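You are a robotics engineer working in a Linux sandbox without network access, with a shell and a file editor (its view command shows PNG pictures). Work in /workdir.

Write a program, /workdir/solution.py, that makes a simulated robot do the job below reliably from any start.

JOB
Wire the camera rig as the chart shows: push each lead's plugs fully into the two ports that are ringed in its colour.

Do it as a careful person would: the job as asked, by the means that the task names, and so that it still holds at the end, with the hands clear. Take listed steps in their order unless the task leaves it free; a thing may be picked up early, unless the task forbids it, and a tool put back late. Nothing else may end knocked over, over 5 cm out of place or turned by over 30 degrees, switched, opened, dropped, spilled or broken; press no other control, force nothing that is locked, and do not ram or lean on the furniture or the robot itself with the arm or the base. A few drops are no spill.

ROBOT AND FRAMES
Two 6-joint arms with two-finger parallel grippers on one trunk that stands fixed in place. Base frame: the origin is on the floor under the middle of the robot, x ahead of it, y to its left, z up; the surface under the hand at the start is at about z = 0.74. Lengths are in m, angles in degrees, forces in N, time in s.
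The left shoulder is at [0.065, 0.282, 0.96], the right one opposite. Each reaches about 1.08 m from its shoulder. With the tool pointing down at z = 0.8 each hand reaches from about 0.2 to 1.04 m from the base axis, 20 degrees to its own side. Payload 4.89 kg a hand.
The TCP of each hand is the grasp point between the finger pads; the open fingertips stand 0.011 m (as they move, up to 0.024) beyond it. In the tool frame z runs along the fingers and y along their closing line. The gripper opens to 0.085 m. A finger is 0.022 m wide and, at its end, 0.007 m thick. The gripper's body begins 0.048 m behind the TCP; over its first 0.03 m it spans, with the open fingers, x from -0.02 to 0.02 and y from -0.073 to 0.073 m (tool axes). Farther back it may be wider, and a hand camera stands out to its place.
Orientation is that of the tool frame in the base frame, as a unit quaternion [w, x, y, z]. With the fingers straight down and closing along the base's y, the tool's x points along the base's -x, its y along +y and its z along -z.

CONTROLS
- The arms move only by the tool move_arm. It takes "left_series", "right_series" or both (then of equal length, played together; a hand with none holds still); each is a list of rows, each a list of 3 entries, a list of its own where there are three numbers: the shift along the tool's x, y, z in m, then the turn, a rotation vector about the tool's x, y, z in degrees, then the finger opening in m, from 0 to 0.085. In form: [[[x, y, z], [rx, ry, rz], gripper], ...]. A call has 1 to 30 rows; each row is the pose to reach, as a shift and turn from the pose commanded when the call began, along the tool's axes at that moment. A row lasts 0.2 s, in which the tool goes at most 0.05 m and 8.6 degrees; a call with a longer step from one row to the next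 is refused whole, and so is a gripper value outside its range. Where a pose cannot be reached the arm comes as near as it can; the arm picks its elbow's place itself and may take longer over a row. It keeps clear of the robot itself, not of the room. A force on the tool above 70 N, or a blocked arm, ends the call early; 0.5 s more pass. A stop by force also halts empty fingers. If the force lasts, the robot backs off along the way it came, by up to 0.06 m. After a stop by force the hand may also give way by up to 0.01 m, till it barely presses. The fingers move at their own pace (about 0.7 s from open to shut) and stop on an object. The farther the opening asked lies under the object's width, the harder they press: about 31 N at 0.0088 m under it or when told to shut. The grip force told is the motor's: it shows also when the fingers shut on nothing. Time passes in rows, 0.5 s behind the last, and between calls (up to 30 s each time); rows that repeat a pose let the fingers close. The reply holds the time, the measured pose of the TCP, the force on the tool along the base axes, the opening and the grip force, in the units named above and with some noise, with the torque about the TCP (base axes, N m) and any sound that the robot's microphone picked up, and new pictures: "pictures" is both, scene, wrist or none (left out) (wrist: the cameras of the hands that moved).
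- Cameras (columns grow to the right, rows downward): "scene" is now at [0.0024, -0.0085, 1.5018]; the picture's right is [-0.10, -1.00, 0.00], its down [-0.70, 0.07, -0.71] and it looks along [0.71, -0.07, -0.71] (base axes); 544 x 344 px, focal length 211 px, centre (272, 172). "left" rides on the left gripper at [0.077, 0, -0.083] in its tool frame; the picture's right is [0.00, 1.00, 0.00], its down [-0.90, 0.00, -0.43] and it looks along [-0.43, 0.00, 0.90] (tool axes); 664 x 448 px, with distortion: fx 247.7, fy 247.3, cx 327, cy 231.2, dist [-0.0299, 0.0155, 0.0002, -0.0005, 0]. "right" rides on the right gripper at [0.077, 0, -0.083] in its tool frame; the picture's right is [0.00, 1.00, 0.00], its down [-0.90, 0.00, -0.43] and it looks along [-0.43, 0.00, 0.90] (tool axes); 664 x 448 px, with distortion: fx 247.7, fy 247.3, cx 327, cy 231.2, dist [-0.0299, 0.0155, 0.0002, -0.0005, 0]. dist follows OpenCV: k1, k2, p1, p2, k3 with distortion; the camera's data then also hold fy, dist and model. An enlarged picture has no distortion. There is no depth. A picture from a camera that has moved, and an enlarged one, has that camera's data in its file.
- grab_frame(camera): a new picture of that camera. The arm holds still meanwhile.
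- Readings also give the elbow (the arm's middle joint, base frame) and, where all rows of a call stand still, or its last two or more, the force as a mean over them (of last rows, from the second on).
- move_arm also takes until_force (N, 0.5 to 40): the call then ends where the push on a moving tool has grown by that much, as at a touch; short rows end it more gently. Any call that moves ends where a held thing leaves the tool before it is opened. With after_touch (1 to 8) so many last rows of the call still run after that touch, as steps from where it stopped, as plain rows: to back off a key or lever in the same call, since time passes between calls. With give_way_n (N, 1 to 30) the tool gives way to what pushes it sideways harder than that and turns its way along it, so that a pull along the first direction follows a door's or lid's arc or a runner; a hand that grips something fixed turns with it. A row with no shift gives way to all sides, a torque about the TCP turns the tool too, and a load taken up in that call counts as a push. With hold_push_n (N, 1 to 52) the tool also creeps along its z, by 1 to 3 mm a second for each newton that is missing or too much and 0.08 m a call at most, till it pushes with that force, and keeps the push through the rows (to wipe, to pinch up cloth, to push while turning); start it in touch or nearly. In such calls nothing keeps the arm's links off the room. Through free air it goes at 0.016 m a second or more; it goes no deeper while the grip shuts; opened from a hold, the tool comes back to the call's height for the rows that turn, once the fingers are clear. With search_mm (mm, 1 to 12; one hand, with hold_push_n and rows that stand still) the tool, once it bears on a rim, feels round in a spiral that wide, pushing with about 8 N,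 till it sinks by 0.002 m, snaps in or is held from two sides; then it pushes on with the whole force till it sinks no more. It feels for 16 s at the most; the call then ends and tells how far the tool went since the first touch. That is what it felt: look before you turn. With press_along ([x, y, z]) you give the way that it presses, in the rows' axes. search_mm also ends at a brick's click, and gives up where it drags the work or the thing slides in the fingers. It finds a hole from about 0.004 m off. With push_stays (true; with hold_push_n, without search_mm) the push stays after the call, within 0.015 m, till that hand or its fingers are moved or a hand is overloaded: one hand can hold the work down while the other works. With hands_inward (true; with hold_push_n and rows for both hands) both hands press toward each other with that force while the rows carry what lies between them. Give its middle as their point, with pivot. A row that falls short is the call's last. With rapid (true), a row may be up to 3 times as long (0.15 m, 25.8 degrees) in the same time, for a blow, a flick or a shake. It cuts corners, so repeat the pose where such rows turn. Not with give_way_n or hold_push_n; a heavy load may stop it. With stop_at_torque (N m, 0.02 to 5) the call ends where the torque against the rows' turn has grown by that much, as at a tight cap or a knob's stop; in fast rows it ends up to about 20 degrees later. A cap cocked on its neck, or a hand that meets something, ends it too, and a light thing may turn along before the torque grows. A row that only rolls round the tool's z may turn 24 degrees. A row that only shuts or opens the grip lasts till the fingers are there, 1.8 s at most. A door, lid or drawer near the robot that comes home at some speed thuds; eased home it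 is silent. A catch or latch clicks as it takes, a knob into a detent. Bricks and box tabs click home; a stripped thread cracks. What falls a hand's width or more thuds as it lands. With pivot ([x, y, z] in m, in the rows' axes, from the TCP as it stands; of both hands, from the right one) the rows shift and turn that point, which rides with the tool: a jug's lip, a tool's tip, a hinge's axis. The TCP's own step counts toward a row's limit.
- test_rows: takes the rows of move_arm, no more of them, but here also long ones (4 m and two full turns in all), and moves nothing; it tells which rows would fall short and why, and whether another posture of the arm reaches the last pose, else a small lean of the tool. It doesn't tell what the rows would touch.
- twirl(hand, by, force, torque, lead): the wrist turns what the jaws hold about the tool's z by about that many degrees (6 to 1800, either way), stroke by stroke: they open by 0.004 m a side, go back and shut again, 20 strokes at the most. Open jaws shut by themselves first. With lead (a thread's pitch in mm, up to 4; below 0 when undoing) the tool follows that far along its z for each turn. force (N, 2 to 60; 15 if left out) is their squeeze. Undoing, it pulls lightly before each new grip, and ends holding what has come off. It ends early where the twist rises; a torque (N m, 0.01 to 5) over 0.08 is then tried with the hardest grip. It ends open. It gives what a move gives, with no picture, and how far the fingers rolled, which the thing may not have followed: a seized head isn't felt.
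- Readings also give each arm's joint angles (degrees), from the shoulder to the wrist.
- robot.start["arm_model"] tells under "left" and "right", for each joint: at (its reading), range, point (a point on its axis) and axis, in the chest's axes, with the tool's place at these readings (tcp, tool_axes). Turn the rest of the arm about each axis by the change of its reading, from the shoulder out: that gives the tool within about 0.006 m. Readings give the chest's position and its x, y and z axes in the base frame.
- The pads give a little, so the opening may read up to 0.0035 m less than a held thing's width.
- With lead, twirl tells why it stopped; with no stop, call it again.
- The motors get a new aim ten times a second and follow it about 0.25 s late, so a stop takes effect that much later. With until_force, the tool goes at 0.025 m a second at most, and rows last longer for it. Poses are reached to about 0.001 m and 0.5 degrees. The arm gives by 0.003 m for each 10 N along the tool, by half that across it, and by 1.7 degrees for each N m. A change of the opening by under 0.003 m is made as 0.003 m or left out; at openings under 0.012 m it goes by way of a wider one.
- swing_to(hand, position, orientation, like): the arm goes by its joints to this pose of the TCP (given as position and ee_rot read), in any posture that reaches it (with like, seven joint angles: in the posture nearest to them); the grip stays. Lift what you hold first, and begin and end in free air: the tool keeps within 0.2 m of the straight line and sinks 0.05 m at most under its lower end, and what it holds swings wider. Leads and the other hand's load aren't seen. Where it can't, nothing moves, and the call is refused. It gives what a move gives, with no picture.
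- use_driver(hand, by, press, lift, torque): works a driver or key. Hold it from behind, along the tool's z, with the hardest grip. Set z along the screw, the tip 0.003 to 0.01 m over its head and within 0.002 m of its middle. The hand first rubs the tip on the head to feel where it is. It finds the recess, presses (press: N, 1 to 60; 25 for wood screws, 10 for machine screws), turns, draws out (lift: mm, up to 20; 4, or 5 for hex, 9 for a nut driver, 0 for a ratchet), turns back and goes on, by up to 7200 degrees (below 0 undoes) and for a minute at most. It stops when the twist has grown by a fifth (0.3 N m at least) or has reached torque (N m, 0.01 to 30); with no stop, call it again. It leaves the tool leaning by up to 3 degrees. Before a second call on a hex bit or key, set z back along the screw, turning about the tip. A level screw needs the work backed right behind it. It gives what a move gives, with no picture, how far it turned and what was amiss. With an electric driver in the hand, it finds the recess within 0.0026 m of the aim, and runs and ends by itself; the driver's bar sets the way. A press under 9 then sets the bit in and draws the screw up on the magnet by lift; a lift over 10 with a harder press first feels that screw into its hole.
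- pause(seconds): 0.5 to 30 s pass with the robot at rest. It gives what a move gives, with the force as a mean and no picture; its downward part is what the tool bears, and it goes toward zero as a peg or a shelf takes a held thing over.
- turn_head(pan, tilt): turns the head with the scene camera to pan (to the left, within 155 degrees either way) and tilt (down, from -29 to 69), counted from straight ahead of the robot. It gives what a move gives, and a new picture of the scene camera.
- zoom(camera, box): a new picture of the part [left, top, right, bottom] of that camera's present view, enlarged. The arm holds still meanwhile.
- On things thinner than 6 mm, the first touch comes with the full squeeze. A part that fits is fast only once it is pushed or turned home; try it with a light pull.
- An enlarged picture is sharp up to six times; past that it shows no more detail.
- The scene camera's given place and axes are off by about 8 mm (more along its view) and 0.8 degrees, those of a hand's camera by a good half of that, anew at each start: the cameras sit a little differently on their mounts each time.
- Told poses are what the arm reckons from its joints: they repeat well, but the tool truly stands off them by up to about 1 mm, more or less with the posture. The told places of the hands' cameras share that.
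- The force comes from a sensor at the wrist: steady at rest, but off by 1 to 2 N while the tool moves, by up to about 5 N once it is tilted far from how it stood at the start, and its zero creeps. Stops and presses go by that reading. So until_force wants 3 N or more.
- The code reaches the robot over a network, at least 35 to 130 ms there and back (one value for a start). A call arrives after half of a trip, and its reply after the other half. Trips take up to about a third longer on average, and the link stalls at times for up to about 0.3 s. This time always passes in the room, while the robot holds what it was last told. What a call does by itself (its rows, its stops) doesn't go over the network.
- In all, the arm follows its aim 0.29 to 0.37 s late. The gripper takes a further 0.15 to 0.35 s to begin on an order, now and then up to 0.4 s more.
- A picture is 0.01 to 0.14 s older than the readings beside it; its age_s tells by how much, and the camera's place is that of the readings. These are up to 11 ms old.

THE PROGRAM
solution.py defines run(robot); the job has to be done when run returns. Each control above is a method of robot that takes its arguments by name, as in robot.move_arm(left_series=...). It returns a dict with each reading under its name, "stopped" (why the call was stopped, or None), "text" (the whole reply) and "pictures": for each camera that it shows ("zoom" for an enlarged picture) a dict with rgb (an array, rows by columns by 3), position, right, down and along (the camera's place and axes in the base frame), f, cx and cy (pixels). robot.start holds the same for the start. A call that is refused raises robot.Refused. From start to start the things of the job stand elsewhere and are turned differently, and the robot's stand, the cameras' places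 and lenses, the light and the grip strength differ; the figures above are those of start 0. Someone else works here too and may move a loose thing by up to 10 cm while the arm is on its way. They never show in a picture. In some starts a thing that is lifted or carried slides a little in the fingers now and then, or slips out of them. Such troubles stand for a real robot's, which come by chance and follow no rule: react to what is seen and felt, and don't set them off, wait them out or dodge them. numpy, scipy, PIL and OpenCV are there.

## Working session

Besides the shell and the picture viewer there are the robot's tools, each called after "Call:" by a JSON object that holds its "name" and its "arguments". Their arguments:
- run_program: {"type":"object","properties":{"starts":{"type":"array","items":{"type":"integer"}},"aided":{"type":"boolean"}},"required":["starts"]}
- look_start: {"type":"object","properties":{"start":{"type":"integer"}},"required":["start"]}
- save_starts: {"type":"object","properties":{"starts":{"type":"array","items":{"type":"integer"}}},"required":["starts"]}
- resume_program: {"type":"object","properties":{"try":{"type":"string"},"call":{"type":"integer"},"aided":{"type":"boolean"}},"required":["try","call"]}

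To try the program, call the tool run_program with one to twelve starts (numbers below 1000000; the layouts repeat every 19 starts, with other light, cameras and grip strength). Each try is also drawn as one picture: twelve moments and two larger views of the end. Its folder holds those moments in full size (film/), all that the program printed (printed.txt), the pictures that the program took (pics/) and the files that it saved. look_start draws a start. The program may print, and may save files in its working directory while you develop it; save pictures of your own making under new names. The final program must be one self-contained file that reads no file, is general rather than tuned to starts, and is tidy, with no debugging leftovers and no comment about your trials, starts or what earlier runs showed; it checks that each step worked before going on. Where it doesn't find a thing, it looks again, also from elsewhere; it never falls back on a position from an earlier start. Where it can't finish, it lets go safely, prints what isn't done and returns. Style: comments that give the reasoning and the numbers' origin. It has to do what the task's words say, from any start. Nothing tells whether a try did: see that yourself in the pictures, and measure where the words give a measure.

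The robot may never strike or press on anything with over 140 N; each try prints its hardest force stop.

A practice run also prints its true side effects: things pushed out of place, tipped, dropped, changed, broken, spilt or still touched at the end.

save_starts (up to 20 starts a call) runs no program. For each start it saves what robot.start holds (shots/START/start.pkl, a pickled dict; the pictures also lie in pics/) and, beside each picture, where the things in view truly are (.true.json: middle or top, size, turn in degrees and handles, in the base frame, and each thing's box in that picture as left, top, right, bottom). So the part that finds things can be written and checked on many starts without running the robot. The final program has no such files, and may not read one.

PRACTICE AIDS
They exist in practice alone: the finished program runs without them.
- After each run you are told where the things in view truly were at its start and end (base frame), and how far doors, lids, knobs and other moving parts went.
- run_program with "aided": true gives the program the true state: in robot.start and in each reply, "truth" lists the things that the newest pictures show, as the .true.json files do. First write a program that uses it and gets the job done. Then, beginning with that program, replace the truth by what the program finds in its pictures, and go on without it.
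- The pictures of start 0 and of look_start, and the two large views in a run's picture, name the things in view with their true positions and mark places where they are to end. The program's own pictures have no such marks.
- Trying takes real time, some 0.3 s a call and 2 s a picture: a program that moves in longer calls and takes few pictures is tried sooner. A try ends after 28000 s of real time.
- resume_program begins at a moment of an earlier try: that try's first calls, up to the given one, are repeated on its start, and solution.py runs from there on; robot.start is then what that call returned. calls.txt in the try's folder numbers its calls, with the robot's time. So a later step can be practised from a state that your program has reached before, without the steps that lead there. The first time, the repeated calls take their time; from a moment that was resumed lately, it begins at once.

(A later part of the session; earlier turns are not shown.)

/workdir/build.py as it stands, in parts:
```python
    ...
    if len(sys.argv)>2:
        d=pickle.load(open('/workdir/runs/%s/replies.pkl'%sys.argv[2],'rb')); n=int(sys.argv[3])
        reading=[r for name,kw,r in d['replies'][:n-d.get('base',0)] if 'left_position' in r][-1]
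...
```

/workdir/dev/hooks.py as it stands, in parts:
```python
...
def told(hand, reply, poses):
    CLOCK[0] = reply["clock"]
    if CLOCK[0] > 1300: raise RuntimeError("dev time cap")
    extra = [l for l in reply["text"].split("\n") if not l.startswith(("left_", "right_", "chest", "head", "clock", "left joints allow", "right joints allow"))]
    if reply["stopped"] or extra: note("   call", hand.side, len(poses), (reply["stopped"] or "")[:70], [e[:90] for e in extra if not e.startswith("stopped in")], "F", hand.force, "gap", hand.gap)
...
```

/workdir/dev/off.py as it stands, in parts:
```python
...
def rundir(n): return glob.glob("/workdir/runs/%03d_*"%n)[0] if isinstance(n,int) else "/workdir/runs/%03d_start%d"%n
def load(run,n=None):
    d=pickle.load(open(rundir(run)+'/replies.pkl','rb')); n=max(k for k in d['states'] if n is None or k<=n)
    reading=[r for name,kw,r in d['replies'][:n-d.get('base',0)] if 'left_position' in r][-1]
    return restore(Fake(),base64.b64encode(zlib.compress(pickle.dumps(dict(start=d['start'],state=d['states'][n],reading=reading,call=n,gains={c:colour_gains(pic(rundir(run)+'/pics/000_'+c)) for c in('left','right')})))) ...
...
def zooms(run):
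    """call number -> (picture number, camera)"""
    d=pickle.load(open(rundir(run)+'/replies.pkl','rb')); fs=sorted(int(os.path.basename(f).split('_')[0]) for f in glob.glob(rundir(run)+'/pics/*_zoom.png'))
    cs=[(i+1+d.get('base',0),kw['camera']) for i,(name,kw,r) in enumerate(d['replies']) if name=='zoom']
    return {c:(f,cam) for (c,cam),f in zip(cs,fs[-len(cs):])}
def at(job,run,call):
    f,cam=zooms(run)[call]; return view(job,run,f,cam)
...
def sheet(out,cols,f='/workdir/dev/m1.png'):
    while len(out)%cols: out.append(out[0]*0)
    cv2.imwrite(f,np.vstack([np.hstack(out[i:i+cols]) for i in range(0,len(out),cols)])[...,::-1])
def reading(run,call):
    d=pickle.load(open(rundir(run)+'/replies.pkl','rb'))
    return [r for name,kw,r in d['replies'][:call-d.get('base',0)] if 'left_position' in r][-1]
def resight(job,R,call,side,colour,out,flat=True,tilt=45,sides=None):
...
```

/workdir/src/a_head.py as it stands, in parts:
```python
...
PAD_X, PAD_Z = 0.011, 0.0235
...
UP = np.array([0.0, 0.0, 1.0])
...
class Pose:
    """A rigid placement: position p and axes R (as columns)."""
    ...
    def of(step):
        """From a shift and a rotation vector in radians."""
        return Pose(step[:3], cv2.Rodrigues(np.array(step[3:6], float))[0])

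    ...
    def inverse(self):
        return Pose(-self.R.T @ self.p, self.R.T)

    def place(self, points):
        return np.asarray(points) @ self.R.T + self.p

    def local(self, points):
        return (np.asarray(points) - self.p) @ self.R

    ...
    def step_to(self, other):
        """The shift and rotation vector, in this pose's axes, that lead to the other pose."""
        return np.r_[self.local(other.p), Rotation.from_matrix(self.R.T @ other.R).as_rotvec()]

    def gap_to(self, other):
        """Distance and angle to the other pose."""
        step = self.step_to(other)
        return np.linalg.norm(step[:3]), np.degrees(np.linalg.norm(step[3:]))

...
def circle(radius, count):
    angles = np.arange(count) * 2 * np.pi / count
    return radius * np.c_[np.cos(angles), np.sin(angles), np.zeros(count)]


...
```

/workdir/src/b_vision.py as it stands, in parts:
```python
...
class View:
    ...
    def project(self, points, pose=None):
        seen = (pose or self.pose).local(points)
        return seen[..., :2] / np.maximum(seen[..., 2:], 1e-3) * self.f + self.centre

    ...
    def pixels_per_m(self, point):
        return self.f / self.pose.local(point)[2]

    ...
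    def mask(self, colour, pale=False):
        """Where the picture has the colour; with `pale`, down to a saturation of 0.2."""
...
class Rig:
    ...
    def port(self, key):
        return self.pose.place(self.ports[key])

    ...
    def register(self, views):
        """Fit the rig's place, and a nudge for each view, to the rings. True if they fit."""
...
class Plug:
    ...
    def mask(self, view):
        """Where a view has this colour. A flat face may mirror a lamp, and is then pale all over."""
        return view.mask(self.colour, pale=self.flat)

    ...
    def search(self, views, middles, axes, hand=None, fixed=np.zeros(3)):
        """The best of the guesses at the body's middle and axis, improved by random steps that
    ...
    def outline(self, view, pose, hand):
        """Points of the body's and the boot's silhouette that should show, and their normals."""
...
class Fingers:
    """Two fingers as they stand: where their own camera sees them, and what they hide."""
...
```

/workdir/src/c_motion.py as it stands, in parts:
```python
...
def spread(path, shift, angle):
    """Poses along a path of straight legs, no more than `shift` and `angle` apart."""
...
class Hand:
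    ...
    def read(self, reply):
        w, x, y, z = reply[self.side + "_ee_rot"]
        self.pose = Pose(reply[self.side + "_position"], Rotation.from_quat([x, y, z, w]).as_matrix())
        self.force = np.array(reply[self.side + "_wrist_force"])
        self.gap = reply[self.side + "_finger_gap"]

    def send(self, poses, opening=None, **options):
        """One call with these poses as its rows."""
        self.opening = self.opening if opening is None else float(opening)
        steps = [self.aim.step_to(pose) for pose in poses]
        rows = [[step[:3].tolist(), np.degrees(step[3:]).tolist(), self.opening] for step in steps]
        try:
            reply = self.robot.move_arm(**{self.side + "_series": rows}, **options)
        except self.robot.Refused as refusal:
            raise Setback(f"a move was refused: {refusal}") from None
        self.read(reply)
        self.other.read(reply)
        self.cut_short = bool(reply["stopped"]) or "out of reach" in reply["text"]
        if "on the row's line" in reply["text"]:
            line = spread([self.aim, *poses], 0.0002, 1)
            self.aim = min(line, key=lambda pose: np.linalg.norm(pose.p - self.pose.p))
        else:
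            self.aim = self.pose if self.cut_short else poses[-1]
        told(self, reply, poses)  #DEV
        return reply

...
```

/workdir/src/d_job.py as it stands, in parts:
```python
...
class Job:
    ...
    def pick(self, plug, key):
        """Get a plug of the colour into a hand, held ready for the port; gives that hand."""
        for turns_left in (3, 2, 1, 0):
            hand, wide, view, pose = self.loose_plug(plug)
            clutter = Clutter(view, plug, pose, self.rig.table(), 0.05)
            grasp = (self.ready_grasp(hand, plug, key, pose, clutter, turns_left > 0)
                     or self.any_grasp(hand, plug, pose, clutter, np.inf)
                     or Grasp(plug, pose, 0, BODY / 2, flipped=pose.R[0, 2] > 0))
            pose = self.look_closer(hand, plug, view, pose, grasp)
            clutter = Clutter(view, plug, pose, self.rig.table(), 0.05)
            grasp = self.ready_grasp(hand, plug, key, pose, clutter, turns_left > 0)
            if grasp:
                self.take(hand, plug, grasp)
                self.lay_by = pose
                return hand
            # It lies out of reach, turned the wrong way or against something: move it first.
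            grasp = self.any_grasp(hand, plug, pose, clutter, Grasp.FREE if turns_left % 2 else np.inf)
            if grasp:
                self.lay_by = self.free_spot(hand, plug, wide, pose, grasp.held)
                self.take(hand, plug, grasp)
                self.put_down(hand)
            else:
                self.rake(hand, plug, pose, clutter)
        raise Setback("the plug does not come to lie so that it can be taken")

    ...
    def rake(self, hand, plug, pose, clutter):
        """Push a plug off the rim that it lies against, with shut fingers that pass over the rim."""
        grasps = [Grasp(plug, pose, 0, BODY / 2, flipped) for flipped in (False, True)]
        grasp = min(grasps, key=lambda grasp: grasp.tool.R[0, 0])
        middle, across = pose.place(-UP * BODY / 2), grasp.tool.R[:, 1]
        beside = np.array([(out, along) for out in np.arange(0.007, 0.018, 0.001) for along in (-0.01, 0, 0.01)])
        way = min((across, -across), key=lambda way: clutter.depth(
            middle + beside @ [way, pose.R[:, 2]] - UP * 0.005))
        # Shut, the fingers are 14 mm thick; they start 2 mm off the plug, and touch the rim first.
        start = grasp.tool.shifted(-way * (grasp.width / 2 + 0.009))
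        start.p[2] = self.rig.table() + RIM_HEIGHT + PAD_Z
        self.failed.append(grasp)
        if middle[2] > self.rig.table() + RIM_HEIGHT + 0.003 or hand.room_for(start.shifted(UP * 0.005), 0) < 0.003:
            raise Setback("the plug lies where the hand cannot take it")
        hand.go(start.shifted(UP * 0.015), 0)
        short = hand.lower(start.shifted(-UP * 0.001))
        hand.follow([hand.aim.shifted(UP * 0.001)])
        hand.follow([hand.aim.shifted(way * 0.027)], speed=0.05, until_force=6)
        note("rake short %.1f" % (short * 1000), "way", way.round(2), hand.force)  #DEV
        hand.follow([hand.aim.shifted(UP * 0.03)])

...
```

```bash
cd /workdir && cat > /tmp/q1.py <<'E'
exec(open('/workdir/dev/off.py').read())
d=pickle.load(open('/workdir/runs/022_start2004/replies.pkl','rb'))
for n in range(497,510):
    name,kw,r=d['replies'][n-1]
    side=[k for k in kw if k.endswith('series')]
    if side:
        s=side[0].split('_')[0]
        print(n,s,len(kw[side[0]]),np.round(kw[side[0]][-1][0],4),kw[side[0]][-1][2],r[s+'_position'],r[s+'_wrist_force'],r[s+'_finger_gap'],r['stopped'],[l for l in r['text'].split('\n') if 'heard' in l])
job=load((22,2004),470)
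print(job.rig.port(('purple','hub')))
out=[]
job=load((22,2002),450); R=(22,2002)
for call,sides in ((465,[464]),(468,[467]),(471,[470]),(492,[491]),(495,[494]),(498,[497])):
    resight(job,R,call,'right','red',out,tilt=40 if call<480 else 50,sides=sides)
sheet(out,4)
E
python3 /tmp/q1.py 2>&1 | grep -v register
```

```text
498 left 11 [-0.2363 -0.0923  0.3291] 0.024 [0.7327, -0.064, 0.8531] [1.2, -1.7, -0.9] 0.0236 None []
499 left 9 [-0.   -0.    0.05] 0.024 [0.7655, -0.0658, 0.8163] [0.9, -1.9, -0.5] 0.0236 None []
500 left 1 [0. 0. 0.] 0.0 [0.7657, -0.0649, 0.8167] [1.1, -0.1, 2.0] 0.012 None []
501 left 3 [0.0017 0.0004 0.0035] 0.0 [0.7663, -0.0651, 0.8165] [0.7, 0.5, 8.0] 0.012 None []
502 left 3 [0.0023 0.0007 0.0032] 0.0 [0.7665, -0.0648, 0.8158] [-0.5, 1.0, 12.8] 0.012 None []
503 left 3 [0.0027 0.0005 0.0028] 0.0 [0.7665, -0.0645, 0.8156] [-0.7, -0.3, 17.7] 0.012 None []
504 left 3 [ 0.0027 -0.0002  0.0028] 0.0 [0.7668, -0.0647, 0.8127] [-0.4, 2.0, 19.6] 0.012 None []
505 left 3 [0.0029 0.0007 0.0027] 0.0 [0.7658, -0.0641, 0.8075] [0.1, 0.2, 18.4] 0.012 None []
506 left 3 [-0.0086 -0.0018 -0.0121] 0.0 [0.7655, -0.0638, 0.8074] [4.5, 0.3, -1.1] 0.012 None []
507 left 1 [0. 0. 0.] 0.024 [0.7651, -0.0652, 0.8111] [1.3, -1.6, -1.0] 0.0236 None []
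508 left 3 [-0.0002 -0.0002 -0.05  ] 0.024 [0.7322, -0.0629, 0.8491] [1.8, -2.3, -1.2] 0.0236 None []
509 right 10 [-0.0259  0.3187 -0.153 ] 0.085 [0.491, -0.2139, 1.0315] [-1.0, 1.7, 0.3] 0.0852 None []
[ 0.7853 -0.0654  0.7799]
465 share 0.20 tip in tool [18.74 -0.6  37.34] angle 34.5 spare 4.2
468 share 0.23 tip in tool [19.28 -0.45 36.69] angle 33.7 spare 4.2
471 share 0.53 tip in tool [18.9  -0.5  36.83] angle 34.9 spare 4.1
492 share 0.08 tip in tool [12.96 -0.65 40.02] angle 48.8 spare 3.7
495 share 0.46 tip in tool [12.9  -0.5  40.15] angle 49.0 spare 3.8
498 share 0.00 tip in tool [11.38 -0.6  42.68] angle 48.6 spare 4.6
```

View /workdir/dev/m1.png

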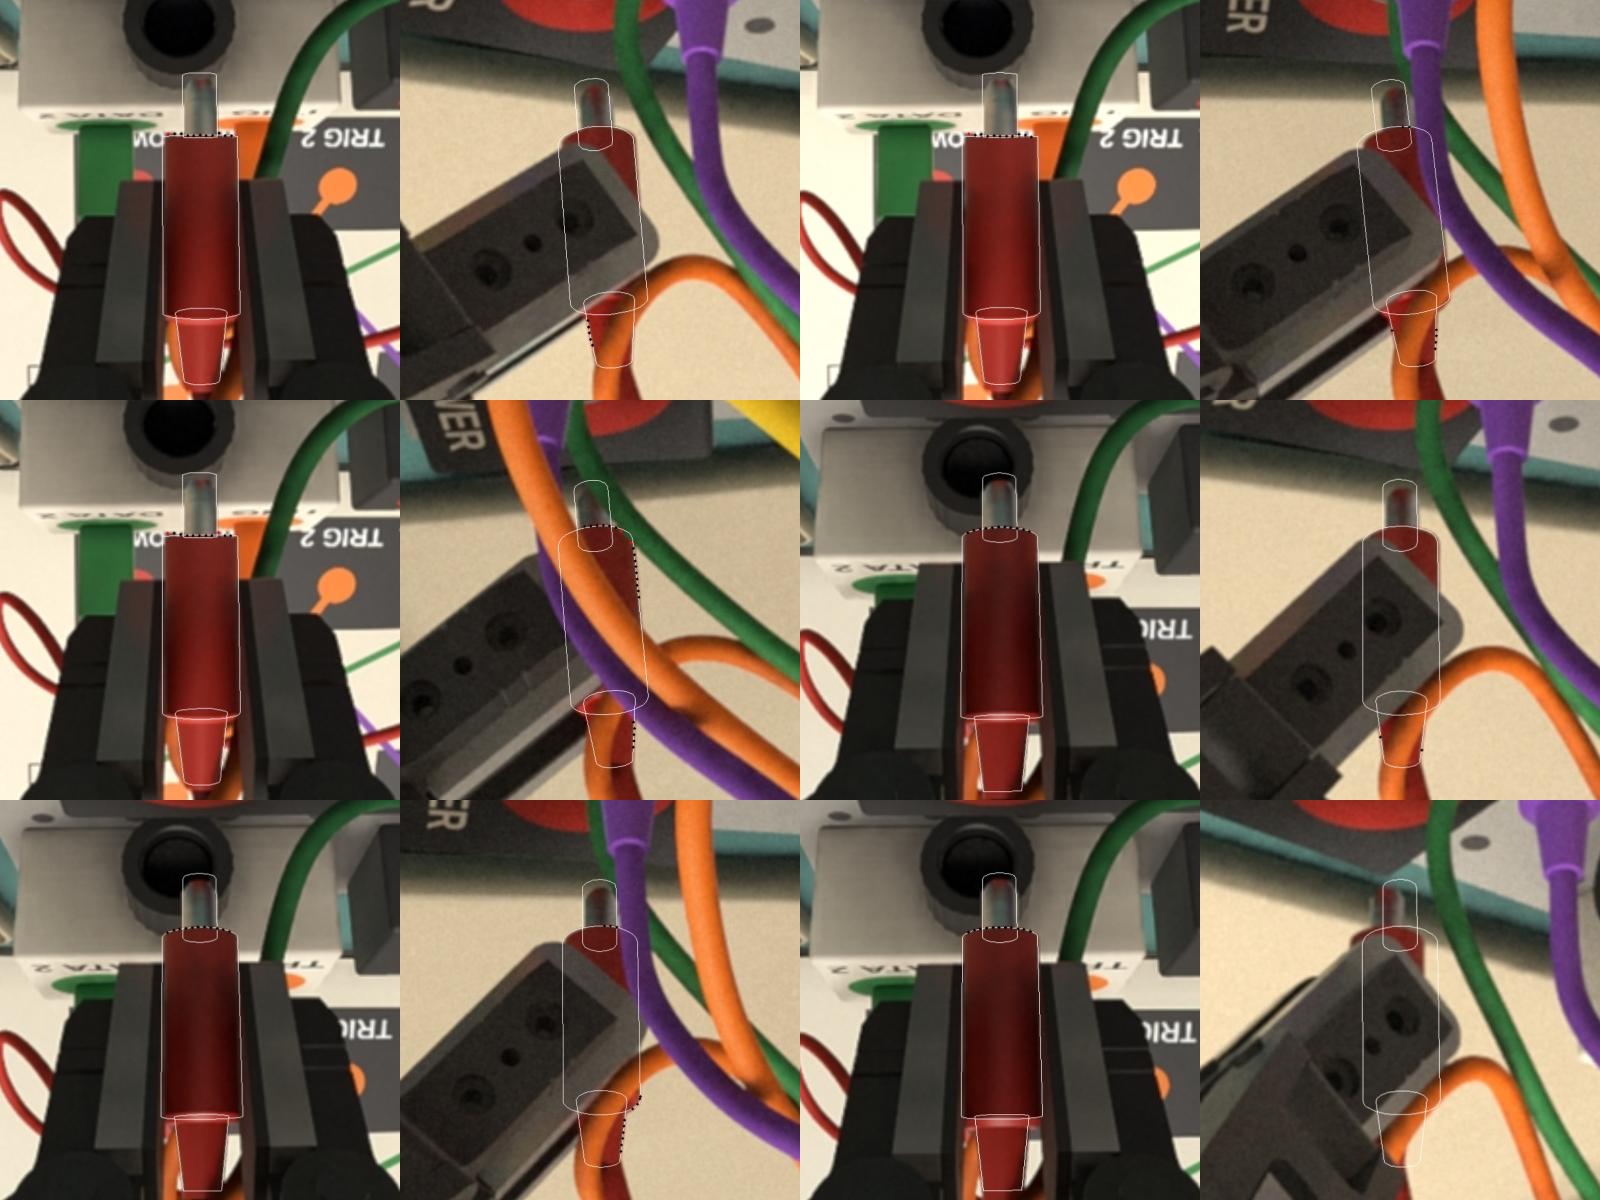

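```bash
cd /workdir && cat > /tmp/q2.py <<'E'
exec(open('/workdir/dev/off.py').read())
def replay(run,verbose=False):
    d=pickle.load(open('/workdir/runs/%s/replies.pkl'%run,'rb'))
    def pose(r,s):
        w,x,y,z=r[s+'_ee_rot']; return Pose(r[s+'_position'],Rotation.from_quat([x,y,z,w]).as_matrix())
    aim={s:pose(d['start'],s) for s in('left','right')}; res=[]
    for n,(name,kw,r) in enumerate(d['replies']):
        if name!='move_arm': continue
        s=[k for k in kw if k.endswith('series')][0].split('_')[0]
        poses=[aim[s]@Pose.of(np.r_[row[0],np.radians(row[1])]) for row in kw[s+'_series']]
        p=pose(r,s); cut=bool(r['stopped']) or 'out of reach' in r['text']
        if "on the row's line" in r['text']:
            aim[s]=min(spread([aim[s],*poses],0.0002,1),key=lambda q:np.linalg.norm(q.p-p.p))
        else: aim[s]=p if cut else poses[-1]
        far=np.linalg.norm(kw[s+'_series'][-1][0])>0.04
        e=(p.p-aim[s].p)*1000
        extra=[l[:110] for l in r["text"].split("\n") if not l.startswith(("left_", "right_", "chest", "head", "clock", "left joints allow", "right joints allow"))]
        if verbose and s==verbose: print(n+1,s,len(poses),'far'*bool(far),e.round(1),'%.1f'%p.gap_to(aim[s])[1],np.round(r[s+'_wrist_force'],1),extra)
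        if far and not cut and len(poses)>1 and kw[s+'_series'][-1]==kw[s+'_series'][-2]: res.append((n+1,s,e,p.gap_to(aim[s])[1]))
    return res
if len(sys.argv)>1: replay(sys.argv[1],sys.argv[2])
else:
  for f in sorted(glob.glob('/workdir/runs/022_*')):
    res=replay(f.split('/')[-1]); e=np.array([r[2] for r in res]); n=np.linalg.norm(e,axis=1)
    print(f[-4:],len(res),'pct',np.percentile(n,[50,90,99,100]).round(1),'turn',np.percentile([r[3] for r in res],[50,90,100]).round(2),[(r[0],r[1][0]) for r in res if np.linalg.norm(r[2])>2.5][:14])
E
python3 /tmp/q2.py
```

```text
2000 103 pct [1.3 2.8 4.  4.4] turn [0.37 0.87 1.28] [(248, 'r'), (253, 'l'), (263, 'r'), (316, 'r'), (317, 'l'), (330, 'r'), (331, 'r'), (335, 'l'), (358, 'l'), (385, 'r'), (391, 'r'), (395, 'r')]
2001 111 pct [1.9 3.8 4.5 4.7] turn [0.47 1.04 1.42] [(189, 'l'), (191, 'l'), (194, 'r'), (238, 'r'), (240, 'l'), (243, 'l'), (246, 'l'), (252, 'l'), (259, 'l'), (268, 'l'), (269, 'r'), (280, 'l'), (285, 'l'), (296, 'r')]
2002 153 pct [1.5 2.9 3.6 3.7] turn [0.44 0.92 1.18] [(151, 'l'), (179, 'l'), (314, 'l'), (315, 'l'), (331, 'r'), (421, 'r'), (448, 'l'), (449, 'l'), (450, 'r'), (463, 'l'), (469, 'l'), (472, 'r'), (476, 'l'), (477, 'r')]
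2003 118 pct [1.  2.3 3.1 3.4] turn [0.37 0.6  0.79] [(273, 'r'), (298, 'l'), (314, 'l'), (343, 'r'), (344, 'l'), (362, 'l'), (388, 'l'), (418, 'l'), (435, 'l'), (440, 'r')]
2004 155 pct [1.8 4.3 6.3 6.6] turn [0.59 0.99 1.16] [(195, 'r'), (245, 'r'), (246, 'r'), (275, 'r'), (287, 'r'), (315, 'l'), (316, 'r'), (329, 'l'), (330, 'l'), (331, 'r'), (346, 'r'), (358, 'r'), (371, 'r'), (372, 'r')]
2005 115 pct [2.2 4.3 7.1 7.8] turn [0.43 0.95 1.36] [(115, 'l'), (116, 'l'), (130, 'l'), (143, 'l'), (156, 'r'), (157, 'l'), (170, 'r'), (184, 'r'), (185, 'l'), (196, 'r'), (197, 'r'), (205, 'r'), (210, 'r'), (213, 'r')]
2006 115 pct [1.7 3.4 5.5 5.8] turn [0.47 0.87 1.25] [(121, 'r'), (134, 'r'), (148, 'r'), (167, 'r'), (176, 'r'), (206, 'r'), (240, 'r'), (241, 'r'), (270, 'r'), (282, 'r'), (310, 'l'), (317, 'r'), (331, 'l'), (344, 'r')]
2007 115 pct [2.  3.6 5.  5.2] turn [0.36 0.73 1.11] [(196, 'l'), (198, 'l'), (232, 'l'), (246, 'r'), (248, 'l'), (251, 'l'), (260, 'l'), (261, 'r'), (287, 'r'), (297, 'l'), (299, 'l'), (302, 'l'), (311, 'l'), (325, 'l')]
2008 102 pct [1.2 2.6 3.2 4.4] turn [0.34 0.62 1.02] [(209, 'r'), (238, 'r'), (253, 'r'), (319, 'r'), (320, 'r'), (363, 'r'), (378, 'r'), (379, 'r'), (385, 'r'), (387, 'r'), (389, 'r')]
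2009 109 pct [1.8 3.1 3.8 4.2] turn [0.51 0.96 1.23] [(99, 'r'), (115, 'r'), (124, 'r'), (136, 'r'), (151, 'l'), (167, 'r'), (181, 'r'), (182, 'l'), (195, 'l'), (232, 'r'), (233, 'l'), (244, 'r'), (245, 'r'), (273, 'l')]
2010 112 pct [2.1 4.  5.  5.7] turn [0.56 0.88 1.31] [(156, 'r'), (157, 'l'), (170, 'r'), (185, 'l'), (198, 'r'), (199, 'l'), (204, 'r'), (206, 'r'), (220, 'r'), (236, 'r'), (248, 'r'), (249, 'r'), (256, 'l'), (268, 'l')]
2011 110 pct [1.2 2.1 2.8 2.9] turn [0.42 0.72 1.01] [(246, 'l'), (322, 'r'), (377, 'l'), (393, 'l')]
```

```bash
cd /workdir && cat > /tmp/q3.py <<'E'
exec(open('/workdir/dev/off.py').read())
out=[]
job=load((22,2002),450); R=(22,2002); plug=job.plugs['red']
for call,sides in ((465,[464]),(492,[491]),(495,[494]),(498,[497])):
    o=[]
    pose,views=resight(job,R,call,'right','red',o,tilt=40 if call<480 else 50,sides=sides)
    h=job.hands[1]; tool=views[0].told@h.mount.inverse(); fg=Fingers('right',tool,h.gap)
    v=views[1]; pts,n=plug.outline(v,pose,fg); allp,_=plug.outline(v,pose,None)
    im=(np.clip(v.rgb*0.6+plug.mask(v)[...,None]*np.array([0,.5,.5]),0,1)*255).astype(np.uint8); im=cv2.resize(im,None,fx=3,fy=3)
    for p in v.project(pose.place(allp)): cv2.circle(im,tuple((p*3+1).round().astype(int)),2,(0,0,255),-1)
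    for p in v.project(pose.place(pts)): cv2.circle(im,tuple((p*3+1).round().astype(int)),2,(255,255,0),-1)
    c=v.project(pose.place(-UP*.010))*3; r=int(v.pixels_per_m(pose.p)*.032*3)
    out.append(cv2.resize(cv2.getRectSubPix(im,(2*r,2*r),tuple(c.astype(float))),(400,400),interpolation=cv2.INTER_AREA))
    print(len(pts),len(allp),tool.local(v.pose.p))
sheet(out,4)
E
python3 /tmp/q3.py 2>&1 | grep -v register
```

```text
465 share 0.20 tip in tool [18.74 -0.6  37.34] angle 34.5 spare 4.2
18 82 [-0.0334  0.2474 -0.1305]
492 share 0.08 tip in tool [12.99 -0.6  40.  ] angle 48.7 spare 3.7
16 82 [-0.0083  0.2477 -0.1343]
495 share 0.46 tip in tool [12.9  -0.5  40.15] angle 49.0 spare 3.8
28 82 [-0.0548  0.263  -0.0941]
498 share 0.00 tip in tool [11.38 -0.6  42.67] angle 48.6 spare 4.6
10 82 [ 0.0335  0.2173 -0.1724]
```

View /workdir/dev/m1.png

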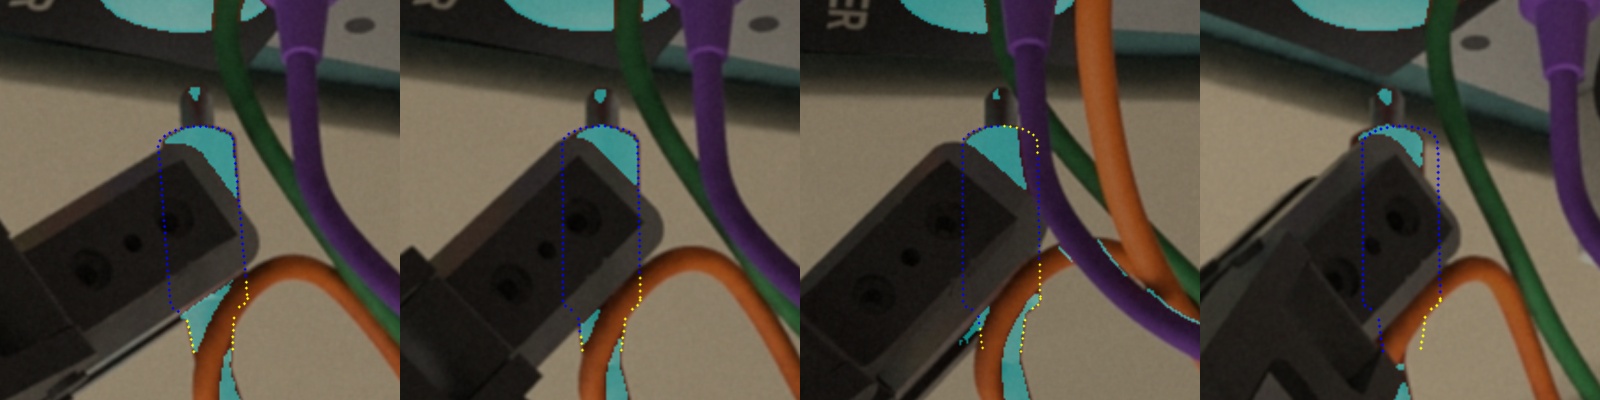

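```bash
cd /workdir && python3 /tmp/q2.py 022_start2005 left | cut -c1-230 | sed -n 1,90p
```

```text
1 left 5 far [-0.6  0.   0.4] 0.2 [-0.3 -0.2 -0.5] []
4 left 10 far [ 0.1 -0.1 -0.6] 0.1 [-0.6  0.4  0.6] []
6 left 9 far [-0.5  0.2  0.4] 0.4 [-1.2 -0.5 -0.1] []
8 left 11 far [0.2 0.4 0.4] 0.2 [ 0.2 -0.6  0.4] []
11 left 11 far [-0.4 -0.2 -0. ] 0.3 [-0.5 -0.5 -0.4] []
13 left 7 far [-0.5  0.1 -0.4] 0.2 [-0.3 -0.9 -0.7] []
23 left 8 far [-0.1  0.7 -0.6] 0.2 [-0.5 -0.7 -0.1] []
25 left 8 far [-0.7  0.1  0.1] 0.2 [-0.1  0.1 -0.2] []
29 left 8 far [-0.8  0.7 -0.4] 0.2 [-0.3 -0.7 -0.1] []
32 left 9 far [-0.1  0.3  0. ] 0.2 [-1.5  0.8 -1.5] []
34 left 1  [-0.1  0.4  0. ] 0.2 [-1.7  0.6 -1.3] []
35 left 3  [-0.5  0.7 -0. ] 0.2 [-1.6 -0.3 -1.2] []
36 left 5  [0.3 0.3 0.1] 0.2 [-1.5  0.4  0.1] ['stopped in row 5 (left hand): the force on the tool changed by as much as was asked; the commanded pose now li']
37 left 1  [ 0.1  0.5 -0.1] 0.2 [-1.4  0.  -1.2] []
38 left 1  [ 0.1  0.5 -0.1] 0.2 [-1.5  0.  -1.2] []
39 left 4  [ 0.3  0.5 -0. ] 0.2 [-1.1  0.3 -1.1] []
41 left 22 far [ 0.3  0.7 -0.7] 0.1 [-0.5 -0.7 -0.7] []
48 left 4  [ 0.7  0.6 -0.4] 0.1 [-1.  -0.5 -0.6] []
49 left 3  [ 0.2  0.3 -0.6] 0.2 [-0.5 -0.5 -0.6] []
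50 left 3  [0.4 0.5 0.4] 0.1 [-0.3 -1.3  2.8] []
51 left 3  [0.4 0.9 2.6] 0.6 [-2.  -0.2  6.8] []
52 left 3  [1.  0.9 5.3] 0.7 [1.1 0.  8.9] []
53 left 3  [1.  0.5 7.9] 0.6 [-3.2  1.4 15.2] []
54 left 3  [ 1.6 -0.   7.9] 1.2 [ 3.7 -2.2 13.9] ['heard: snap']
55 left 3  [-0.1  0.2 -0.1] 0.2 [ 0.  -0.8  2.4] []
56 left 1  [ 0.6  0.1 -1.1] 0.4 [-1.  -0.9 -0.6] []
57 left 3 far [ 0.9  0.7 -1.6] 0.4 [-0.3 -0.6 -0.8] []
59 left 8 far [ 0.2 -0.2  0.9] 0.2 [-0.4 -0.7 -0.9] []
62 left 7 far [-0.1  0.8  0.4] 0.2 [-0.9  0.1 -0.1] []
64 left 1  [0.  0.7 0.4] 0.2 [-0.9 -0.1 -0.5] []
65 left 3 far [-0.2  0.5  0.3] 0.4 [-1.5  0.2 -1.5] []
66 left 5  [-0.3 -0.   0.3] 0.4 [-0.7  0.1 -0.8] []
67 left 1  [-0.2  0.1  0.1] 0.4 [-1.2  0.1 -1.1] []
68 left 1  [-0.2  0.1  0. ] 0.4 [-1.2  0.  -1.2] []
69 left 4  [-0.1  0.2  0.6] 0.4 [-1.3 -0.2 -1.4] []
71 left 22 far [ 0.6  0.7 -0.6] 0.3 [-1.4 -0.5 -0.3] []
75 left 4  [ 0.7  0.2 -1. ] 0.4 [-0.9 -0.8 -0.2] []
76 left 3  [ 1.3  0.9 -0.3] 0.2 [-0.1 -0.2 -0.8] []
77 left 3  [ 0.7  0.9 -0.2] 0.4 [-0.3  1.6  0.9] []
78 left 3  [0.4 1.  1.7] 0.3 [-0.6  0.2  4.4] []
79 left 3  [0.2 1.3 2.3] 0.4 [-0.7  2.5  5.9] []
80 left 3  [-0.1  1.   5. ] 0.6 [-2.1  1.7 10.1] []
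81 left 3  [0.2 0.6 7.5] 0.8 [-2.1  1.5 15.6] []
82 left 3  [0.5 0.3 7.6] 0.9 [-2.5  1.5 15.2] ['heard: snap']
83 left 3  [-0.1  0.1 -0.1] 0.2 [-0.8 -1.6  3.2] []
84 left 1  [ 0.2  0.9 -1.2] 0.5 [-1.3 -0.8 -0.4] []
85 left 3 far [ 0.8  1.  -0.5] 0.4 [-0.8 -0.5 -0.6] []
87 left 8 far [0.3 0.5 0.5] 0.3 [-0.3 -0.4  0.3] []
90 left 7 far [-0.3  0.8  0.5] 0.3 [-0.9 -0.2 -1.3] []
92 left 1  [-0.2  0.7  0.4] 0.2 [-1.3  0.2 -1.4] []
93 left 3 far [0.  1.1 0.7] 0.5 [-1.2  0.1 -1.5] []
94 left 5  [ 0.1  0.7 -0.1] 0.4 [-1.4  0.   0.4] ['stopped in row 5 (left hand): the force on the tool changed by as much as was asked; the commanded pose now li']
95 left 1  [ 0.1  0.9 -0.5] 0.4 [-1.5 -0.1 -0.6] []
96 left 1  [-0.   0.9 -0.4] 0.4 [-1.3  0.  -0.6] []
97 left 4  [-0.1  0.9 -0.6] 0.4 [-1.1  0.4 -1.5] []
99 left 23 far [ 1.3  1.3 -2.4] 0.7 [-1.  -0.1 -1.2] []
100 left 2  [ 1.2  1.3 -2.3] 0.7 [-0.5 -0.1 -0.7] []
107 left 4  [ 1.8  0.9 -2.3] 0.5 [-0.8 -1.1  0.1] []
108 left 3  [ 1.2  1.  -2.6] 0.6 [-1.  -0.6 -0.1] []
109 left 3  [ 0.3  1.  -0.7] 0.5 [-4.1  0.2  3.6] []
110 left 3  [0.4 0.8 1.1] 0.5 [-4.8 -0.8  8.1] []
111 left 3  [0.7 0.8 4.2] 0.7 [-2.9 -1.6 12.2] []
112 left 3  [0.7 0.8 3.5] 0.6 [-3.2 -1.1 10.7] ['heard: snap']
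113 left 3  [ 0.  0. -0.] 0.3 [-4.7 -3.8  5.9] []
114 left 1  [-0.1  0.1 -0. ] 0.1 [-1.2 -0.3  0.6] []
115 left 3 far [ 1.1  1.2 -2.5] 0.6 [-0.8 -0.7 -0.4] []
116 left 9 far [ 2.3 -0.8 -1.6] 0.4 [-0.3  0.2 -0.7] []
130 left 8 far [ 2.3  0.5 -2.9] 0.4 [ 0.1  1.  -0.5] []
143 left 8 far [ 2.2 -0.8 -1.2] 0.2 [-0.1  0.3 -0.2] []
157 left 9 far [ 2.3 -0.1 -1.8] 0.3 [-0.8  0.7 -1. ] []
171 left 9 far [ 1.7 -0.6 -1.1] 0.2 [-0.4  0.5  0.1] []
185 left 9 far [ 2.  -0.4 -1.8] 0.2 [-0.2  1.  -0.7] []
198 left 10 far [ 2.2 -0.6 -0.5] 0.2 [-1.1 -0.4 -0.6] []
200 left 8 far [ 2.1  0.1 -0.8] 0.3 [-0.6 -0.1 -0.6] []
202 left 7 far [ 1.3 -0.5 -1.1] 0.3 [-0.6  0.  -0.2] []
221 left 9 far [ 0.5 -1.2 -0.9] 0.4 [-1.8 -0.3  0.4] []
234 left 9 far [ 1.2 -0.3 -1.6] 0.5 [-0.8  0.  -0.3] []
237 left 7 far [ 0.5 -1.3 -2.6] 0.4 [-0.3 -0.4  0.2] []
239 left 1  [ 0.5 -1.3 -2.5] 0.4 [-0.7 -0.4  0.3] []
240 left 3 far [ 0.4 -1.5 -3. ] 0.3 [-1.  -0.2 -0.4] []
241 left 5  [ 1.3 -1.3 -0. ] 0.3 [-0.5 -0.1  1.3] ['stopped in row 5 (left hand): the force on the tool changed by as much as was asked; the commanded pose now li']
242 left 1  [ 1.3 -1.2 -0.1] 0.3 [-1.1 -0.2  0.2] []
243 left 1  [ 1.3 -1.2 -0. ] 0.3 [-0.6  0.   0.3] []
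244 left 4  [ 1.1 -1.1 -0.2] 0.3 [-0.5  0.2 -0.7] []
245 left 8 far [ 1.1 -1.1 -0.2] 0.4 [-0.5 -0.2 -0.2] []
246 left 6  [ 1.3 -1.5 -0.2] 0.3 [0.1 0.2 1.1] ['stopped in row 6 (left hand): the force on the tool changed by as much as was asked; the commanded pose now li']
247 left 1  [ 1.3 -1.5 -0.2] 0.3 [-0.1  0.3  0.7] []
248 left 3  [ 1.  -1.3 -0.6] 0.3 [-0.2 -0.1 -0.8] []
249 left 6 far [ 2.1 -1.1 -0.2] 0.4 [-0.2 -0.1 -0.6] []
252 left 6 far [ 1.9 -1.9 -0.7] 0.5 [-1.1 -0.2  0.3] []
```

```bash
cd /workdir && cat > /tmp/q4.py <<'E'
exec(open('/workdir/dev/off.py').read())
D=[pickle.load(open(f+'/replies.pkl','rb')) for f in sorted(glob.glob('/workdir/runs/022_*'))]
def pose(r,s):
    w,x,y,z=r[s+'_ee_rot']; return Pose(r[s+'_position'],Rotation.from_quat([x,y,z,w]).as_matrix())
def replay(d,gp,gr):
    aim={s:pose(d['start'],s) for s in('left','right')}; res=[]
    for n,(name,kw,r) in enumerate(d['replies']):
        if name!='move_arm': continue
        s=[k for k in kw if k.endswith('series')][0].split('_')[0]; rows=kw[s+'_series']
        poses=[aim[s]@Pose.of(np.r_[row[0],np.radians(row[1])]) for row in rows]
        p=pose(r,s); cut=bool(r['stopped']) or 'out of reach' in r['text']
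        if "on the row's line" in r['text']:
            aim[s]=min(spread([aim[s],*poses],0.0002,1),key=lambda q:np.linalg.norm(q.p-p.p))
        else: aim[s]=p if cut else poses[-1]
        L=np.linalg.norm(rows[-1][0])
        if L>0.012 and not cut and len(poses)>1 and rows[-1]==rows[-2] and 'until_force' not in kw and not (len(rows)==3 and L<0.025):
            res.append((L,*p.gap_to(aim[s])))
            aim[s]=aim[s]@Pose.of(aim[s].step_to(p)*np.repeat([gp,gr],3))
    return res
for gp,gr in((0,0),(1,1),(1,.5),(.5,.5),(.7,.7),(1,.3),(.7,.3)):
    a=np.concatenate([replay(d,gp,gr) for d in D]); near=a[:,0]<0.08
    print(gp,gr,'far',np.percentile(a[~near,1]*1000,[50,90,99,100]).round(1),'near',np.percentile(a[near,1]*1000,[50,90,99,100]).round(1),'turn',np.percentile(a[:,2],[50,90,100]).round(2))
E
python3 /tmp/q4.py; python3 - <<'E'
import pickle
d=pickle.load(open('/workdir/runs/022_start2005/replies.pkl','rb'))
print(d['replies'][93][2]['stopped']); print(d['replies'][93][2]['text'])
E
```

```text
0 0 far [1.5 3.5 5.5 6.6] near [1.8 3.7 5.8 7.8] turn [0.45 0.91 1.42]
1 1 far [0.8 1.5 2.3 3.3] near [0.6 1.  1.4 5.6] turn [0.26 0.44 0.81]
1 0.5 far [0.7 1.2 1.8 2.6] near [0.6 1.  1.4 5.6] turn [0.22 0.37 0.81]
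0.5 0.5 far [0.6 1.1 1.6 2.1] near [0.5 0.9 1.2 5.6] turn [0.22 0.37 0.81]
0.7 0.7 far [0.7 1.3 1.9 2.5] near [0.6 0.9 1.3 5.6] turn [0.23 0.4  0.81]
1 0.3 far [0.7 1.2 1.8 2.5] near [0.6 1.  1.4 5.6] turn [0.22 0.36 0.81]
0.7 0.3 far [0.6 1.1 1.6 2.2] near [0.6 0.9 1.2 5.6] turn [0.22 0.36 0.81]
stopped in row 5 (left hand): the force on the tool changed by as much as was asked; the commanded pose now lies on the row's line, as far along as the tool got
clock: 127.0
left_position: [0.5983, 0.359, 0.7683]
left_ee_rot: [-0.418, -0.011, 0.908, -0.002]
left_wrist_force: [-1.4, 0.0, 0.4]
left_wrist_torque: [-0.06, -0.1, 0.0]
left_finger_gap: 0.0237
left_grasp_force: 0.0
left_joint angles: [-6.1, 50.6, 0.0, 75.1, 76.3, 93.9, -2.9]
left_elbow: [0.3871, 0.4481, 1.23]
right_position: [0.4901, -0.2827, 1.0299]
right_ee_rot: [0.231, -0.295, 0.924, 0.074]
right_wrist_force: [0.2, 0.2, -1.2]
right_wrist_torque: [0.07, -0.05, 0.01]
right_finger_gap: 0.0852
right_grasp_force: 0.1
right_joint angles: [-10.9, -18.8, 0.0, 131.9, 133.4, 70.1, -42.7]
right_elbow: [-0.0731, -0.3872, 1.362]
left joints allow a turn about the tool's z of: [170.0, -170.0]
chest position: [0.0, -0.0001, 0.9601]
chest axes: [[1.0, 0.0, 0.0], [0.0, 1.0, 0.0], [0.0, 0.0, 1.0]]
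head pan, tilt: [-3.7, 47.0]
stopped in row 5 (left hand): the force on the tool changed by as much as was asked; the commanded pose now lies on the row's line, as far along as the tool got
```

```bash
cd /workdir && cat > /tmp/q5.py <<'E'
exec(open('/workdir/dev/off.py').read())
import re
out=[]
for R in ((22,2002),(22,2005)):
  L=[l for l in open(rundir(R)+'/log.txt') if ' sight ' in l]
  Z=zooms(R)
  for l in L[::3][:6]:
    call=int(re.search(r'#(\d+)',l)[1]); job=load(R,call); side=Z[call][1]; h=job.hands[side=='right']; h.read(reading(R,call))
    views=[at(job,R,call),at(job,R,call-1)]; job.rig.register(views); v=views[1]
    tool=views[0].told@h.mount.inverse(); eye=tool.local(v.pose.p); sg=np.sign(eye[1])
    k=4; im=cv2.resize((np.clip(v.rgb**0.6,0,1)*255).astype(np.uint8),None,fx=k,fy=k)
    for depth,col in ((0,(255,0,0)),(0.007,(0,255,0)),(0.014,(0,100,255))):
        y=sg*(h.gap/2+depth); pts=np.array([[-PAD_X,y,-0.02],[-PAD_X,y,PAD_Z],[PAD_X,y,PAD_Z],[PAD_X,y,-0.02]])
        cv2.polylines(im,[(v.project(tool.place(pts))*k+k/2-.5).round().astype(np.int32)],False,col,1)
    c=v.project(tool.place([0,0,0.012]))*k; r=int(v.pixels_per_m(tool.p)*.035*k)
    out.append(cv2.resize(cv2.getRectSubPix(im,(2*r,2*r),tuple(c.astype(float))),(400,400),interpolation=cv2.INTER_AREA))
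sheet(out,4)
E
python3 /tmp/q5.py 2>&1 | grep -v register
```

```text
(no output)
```

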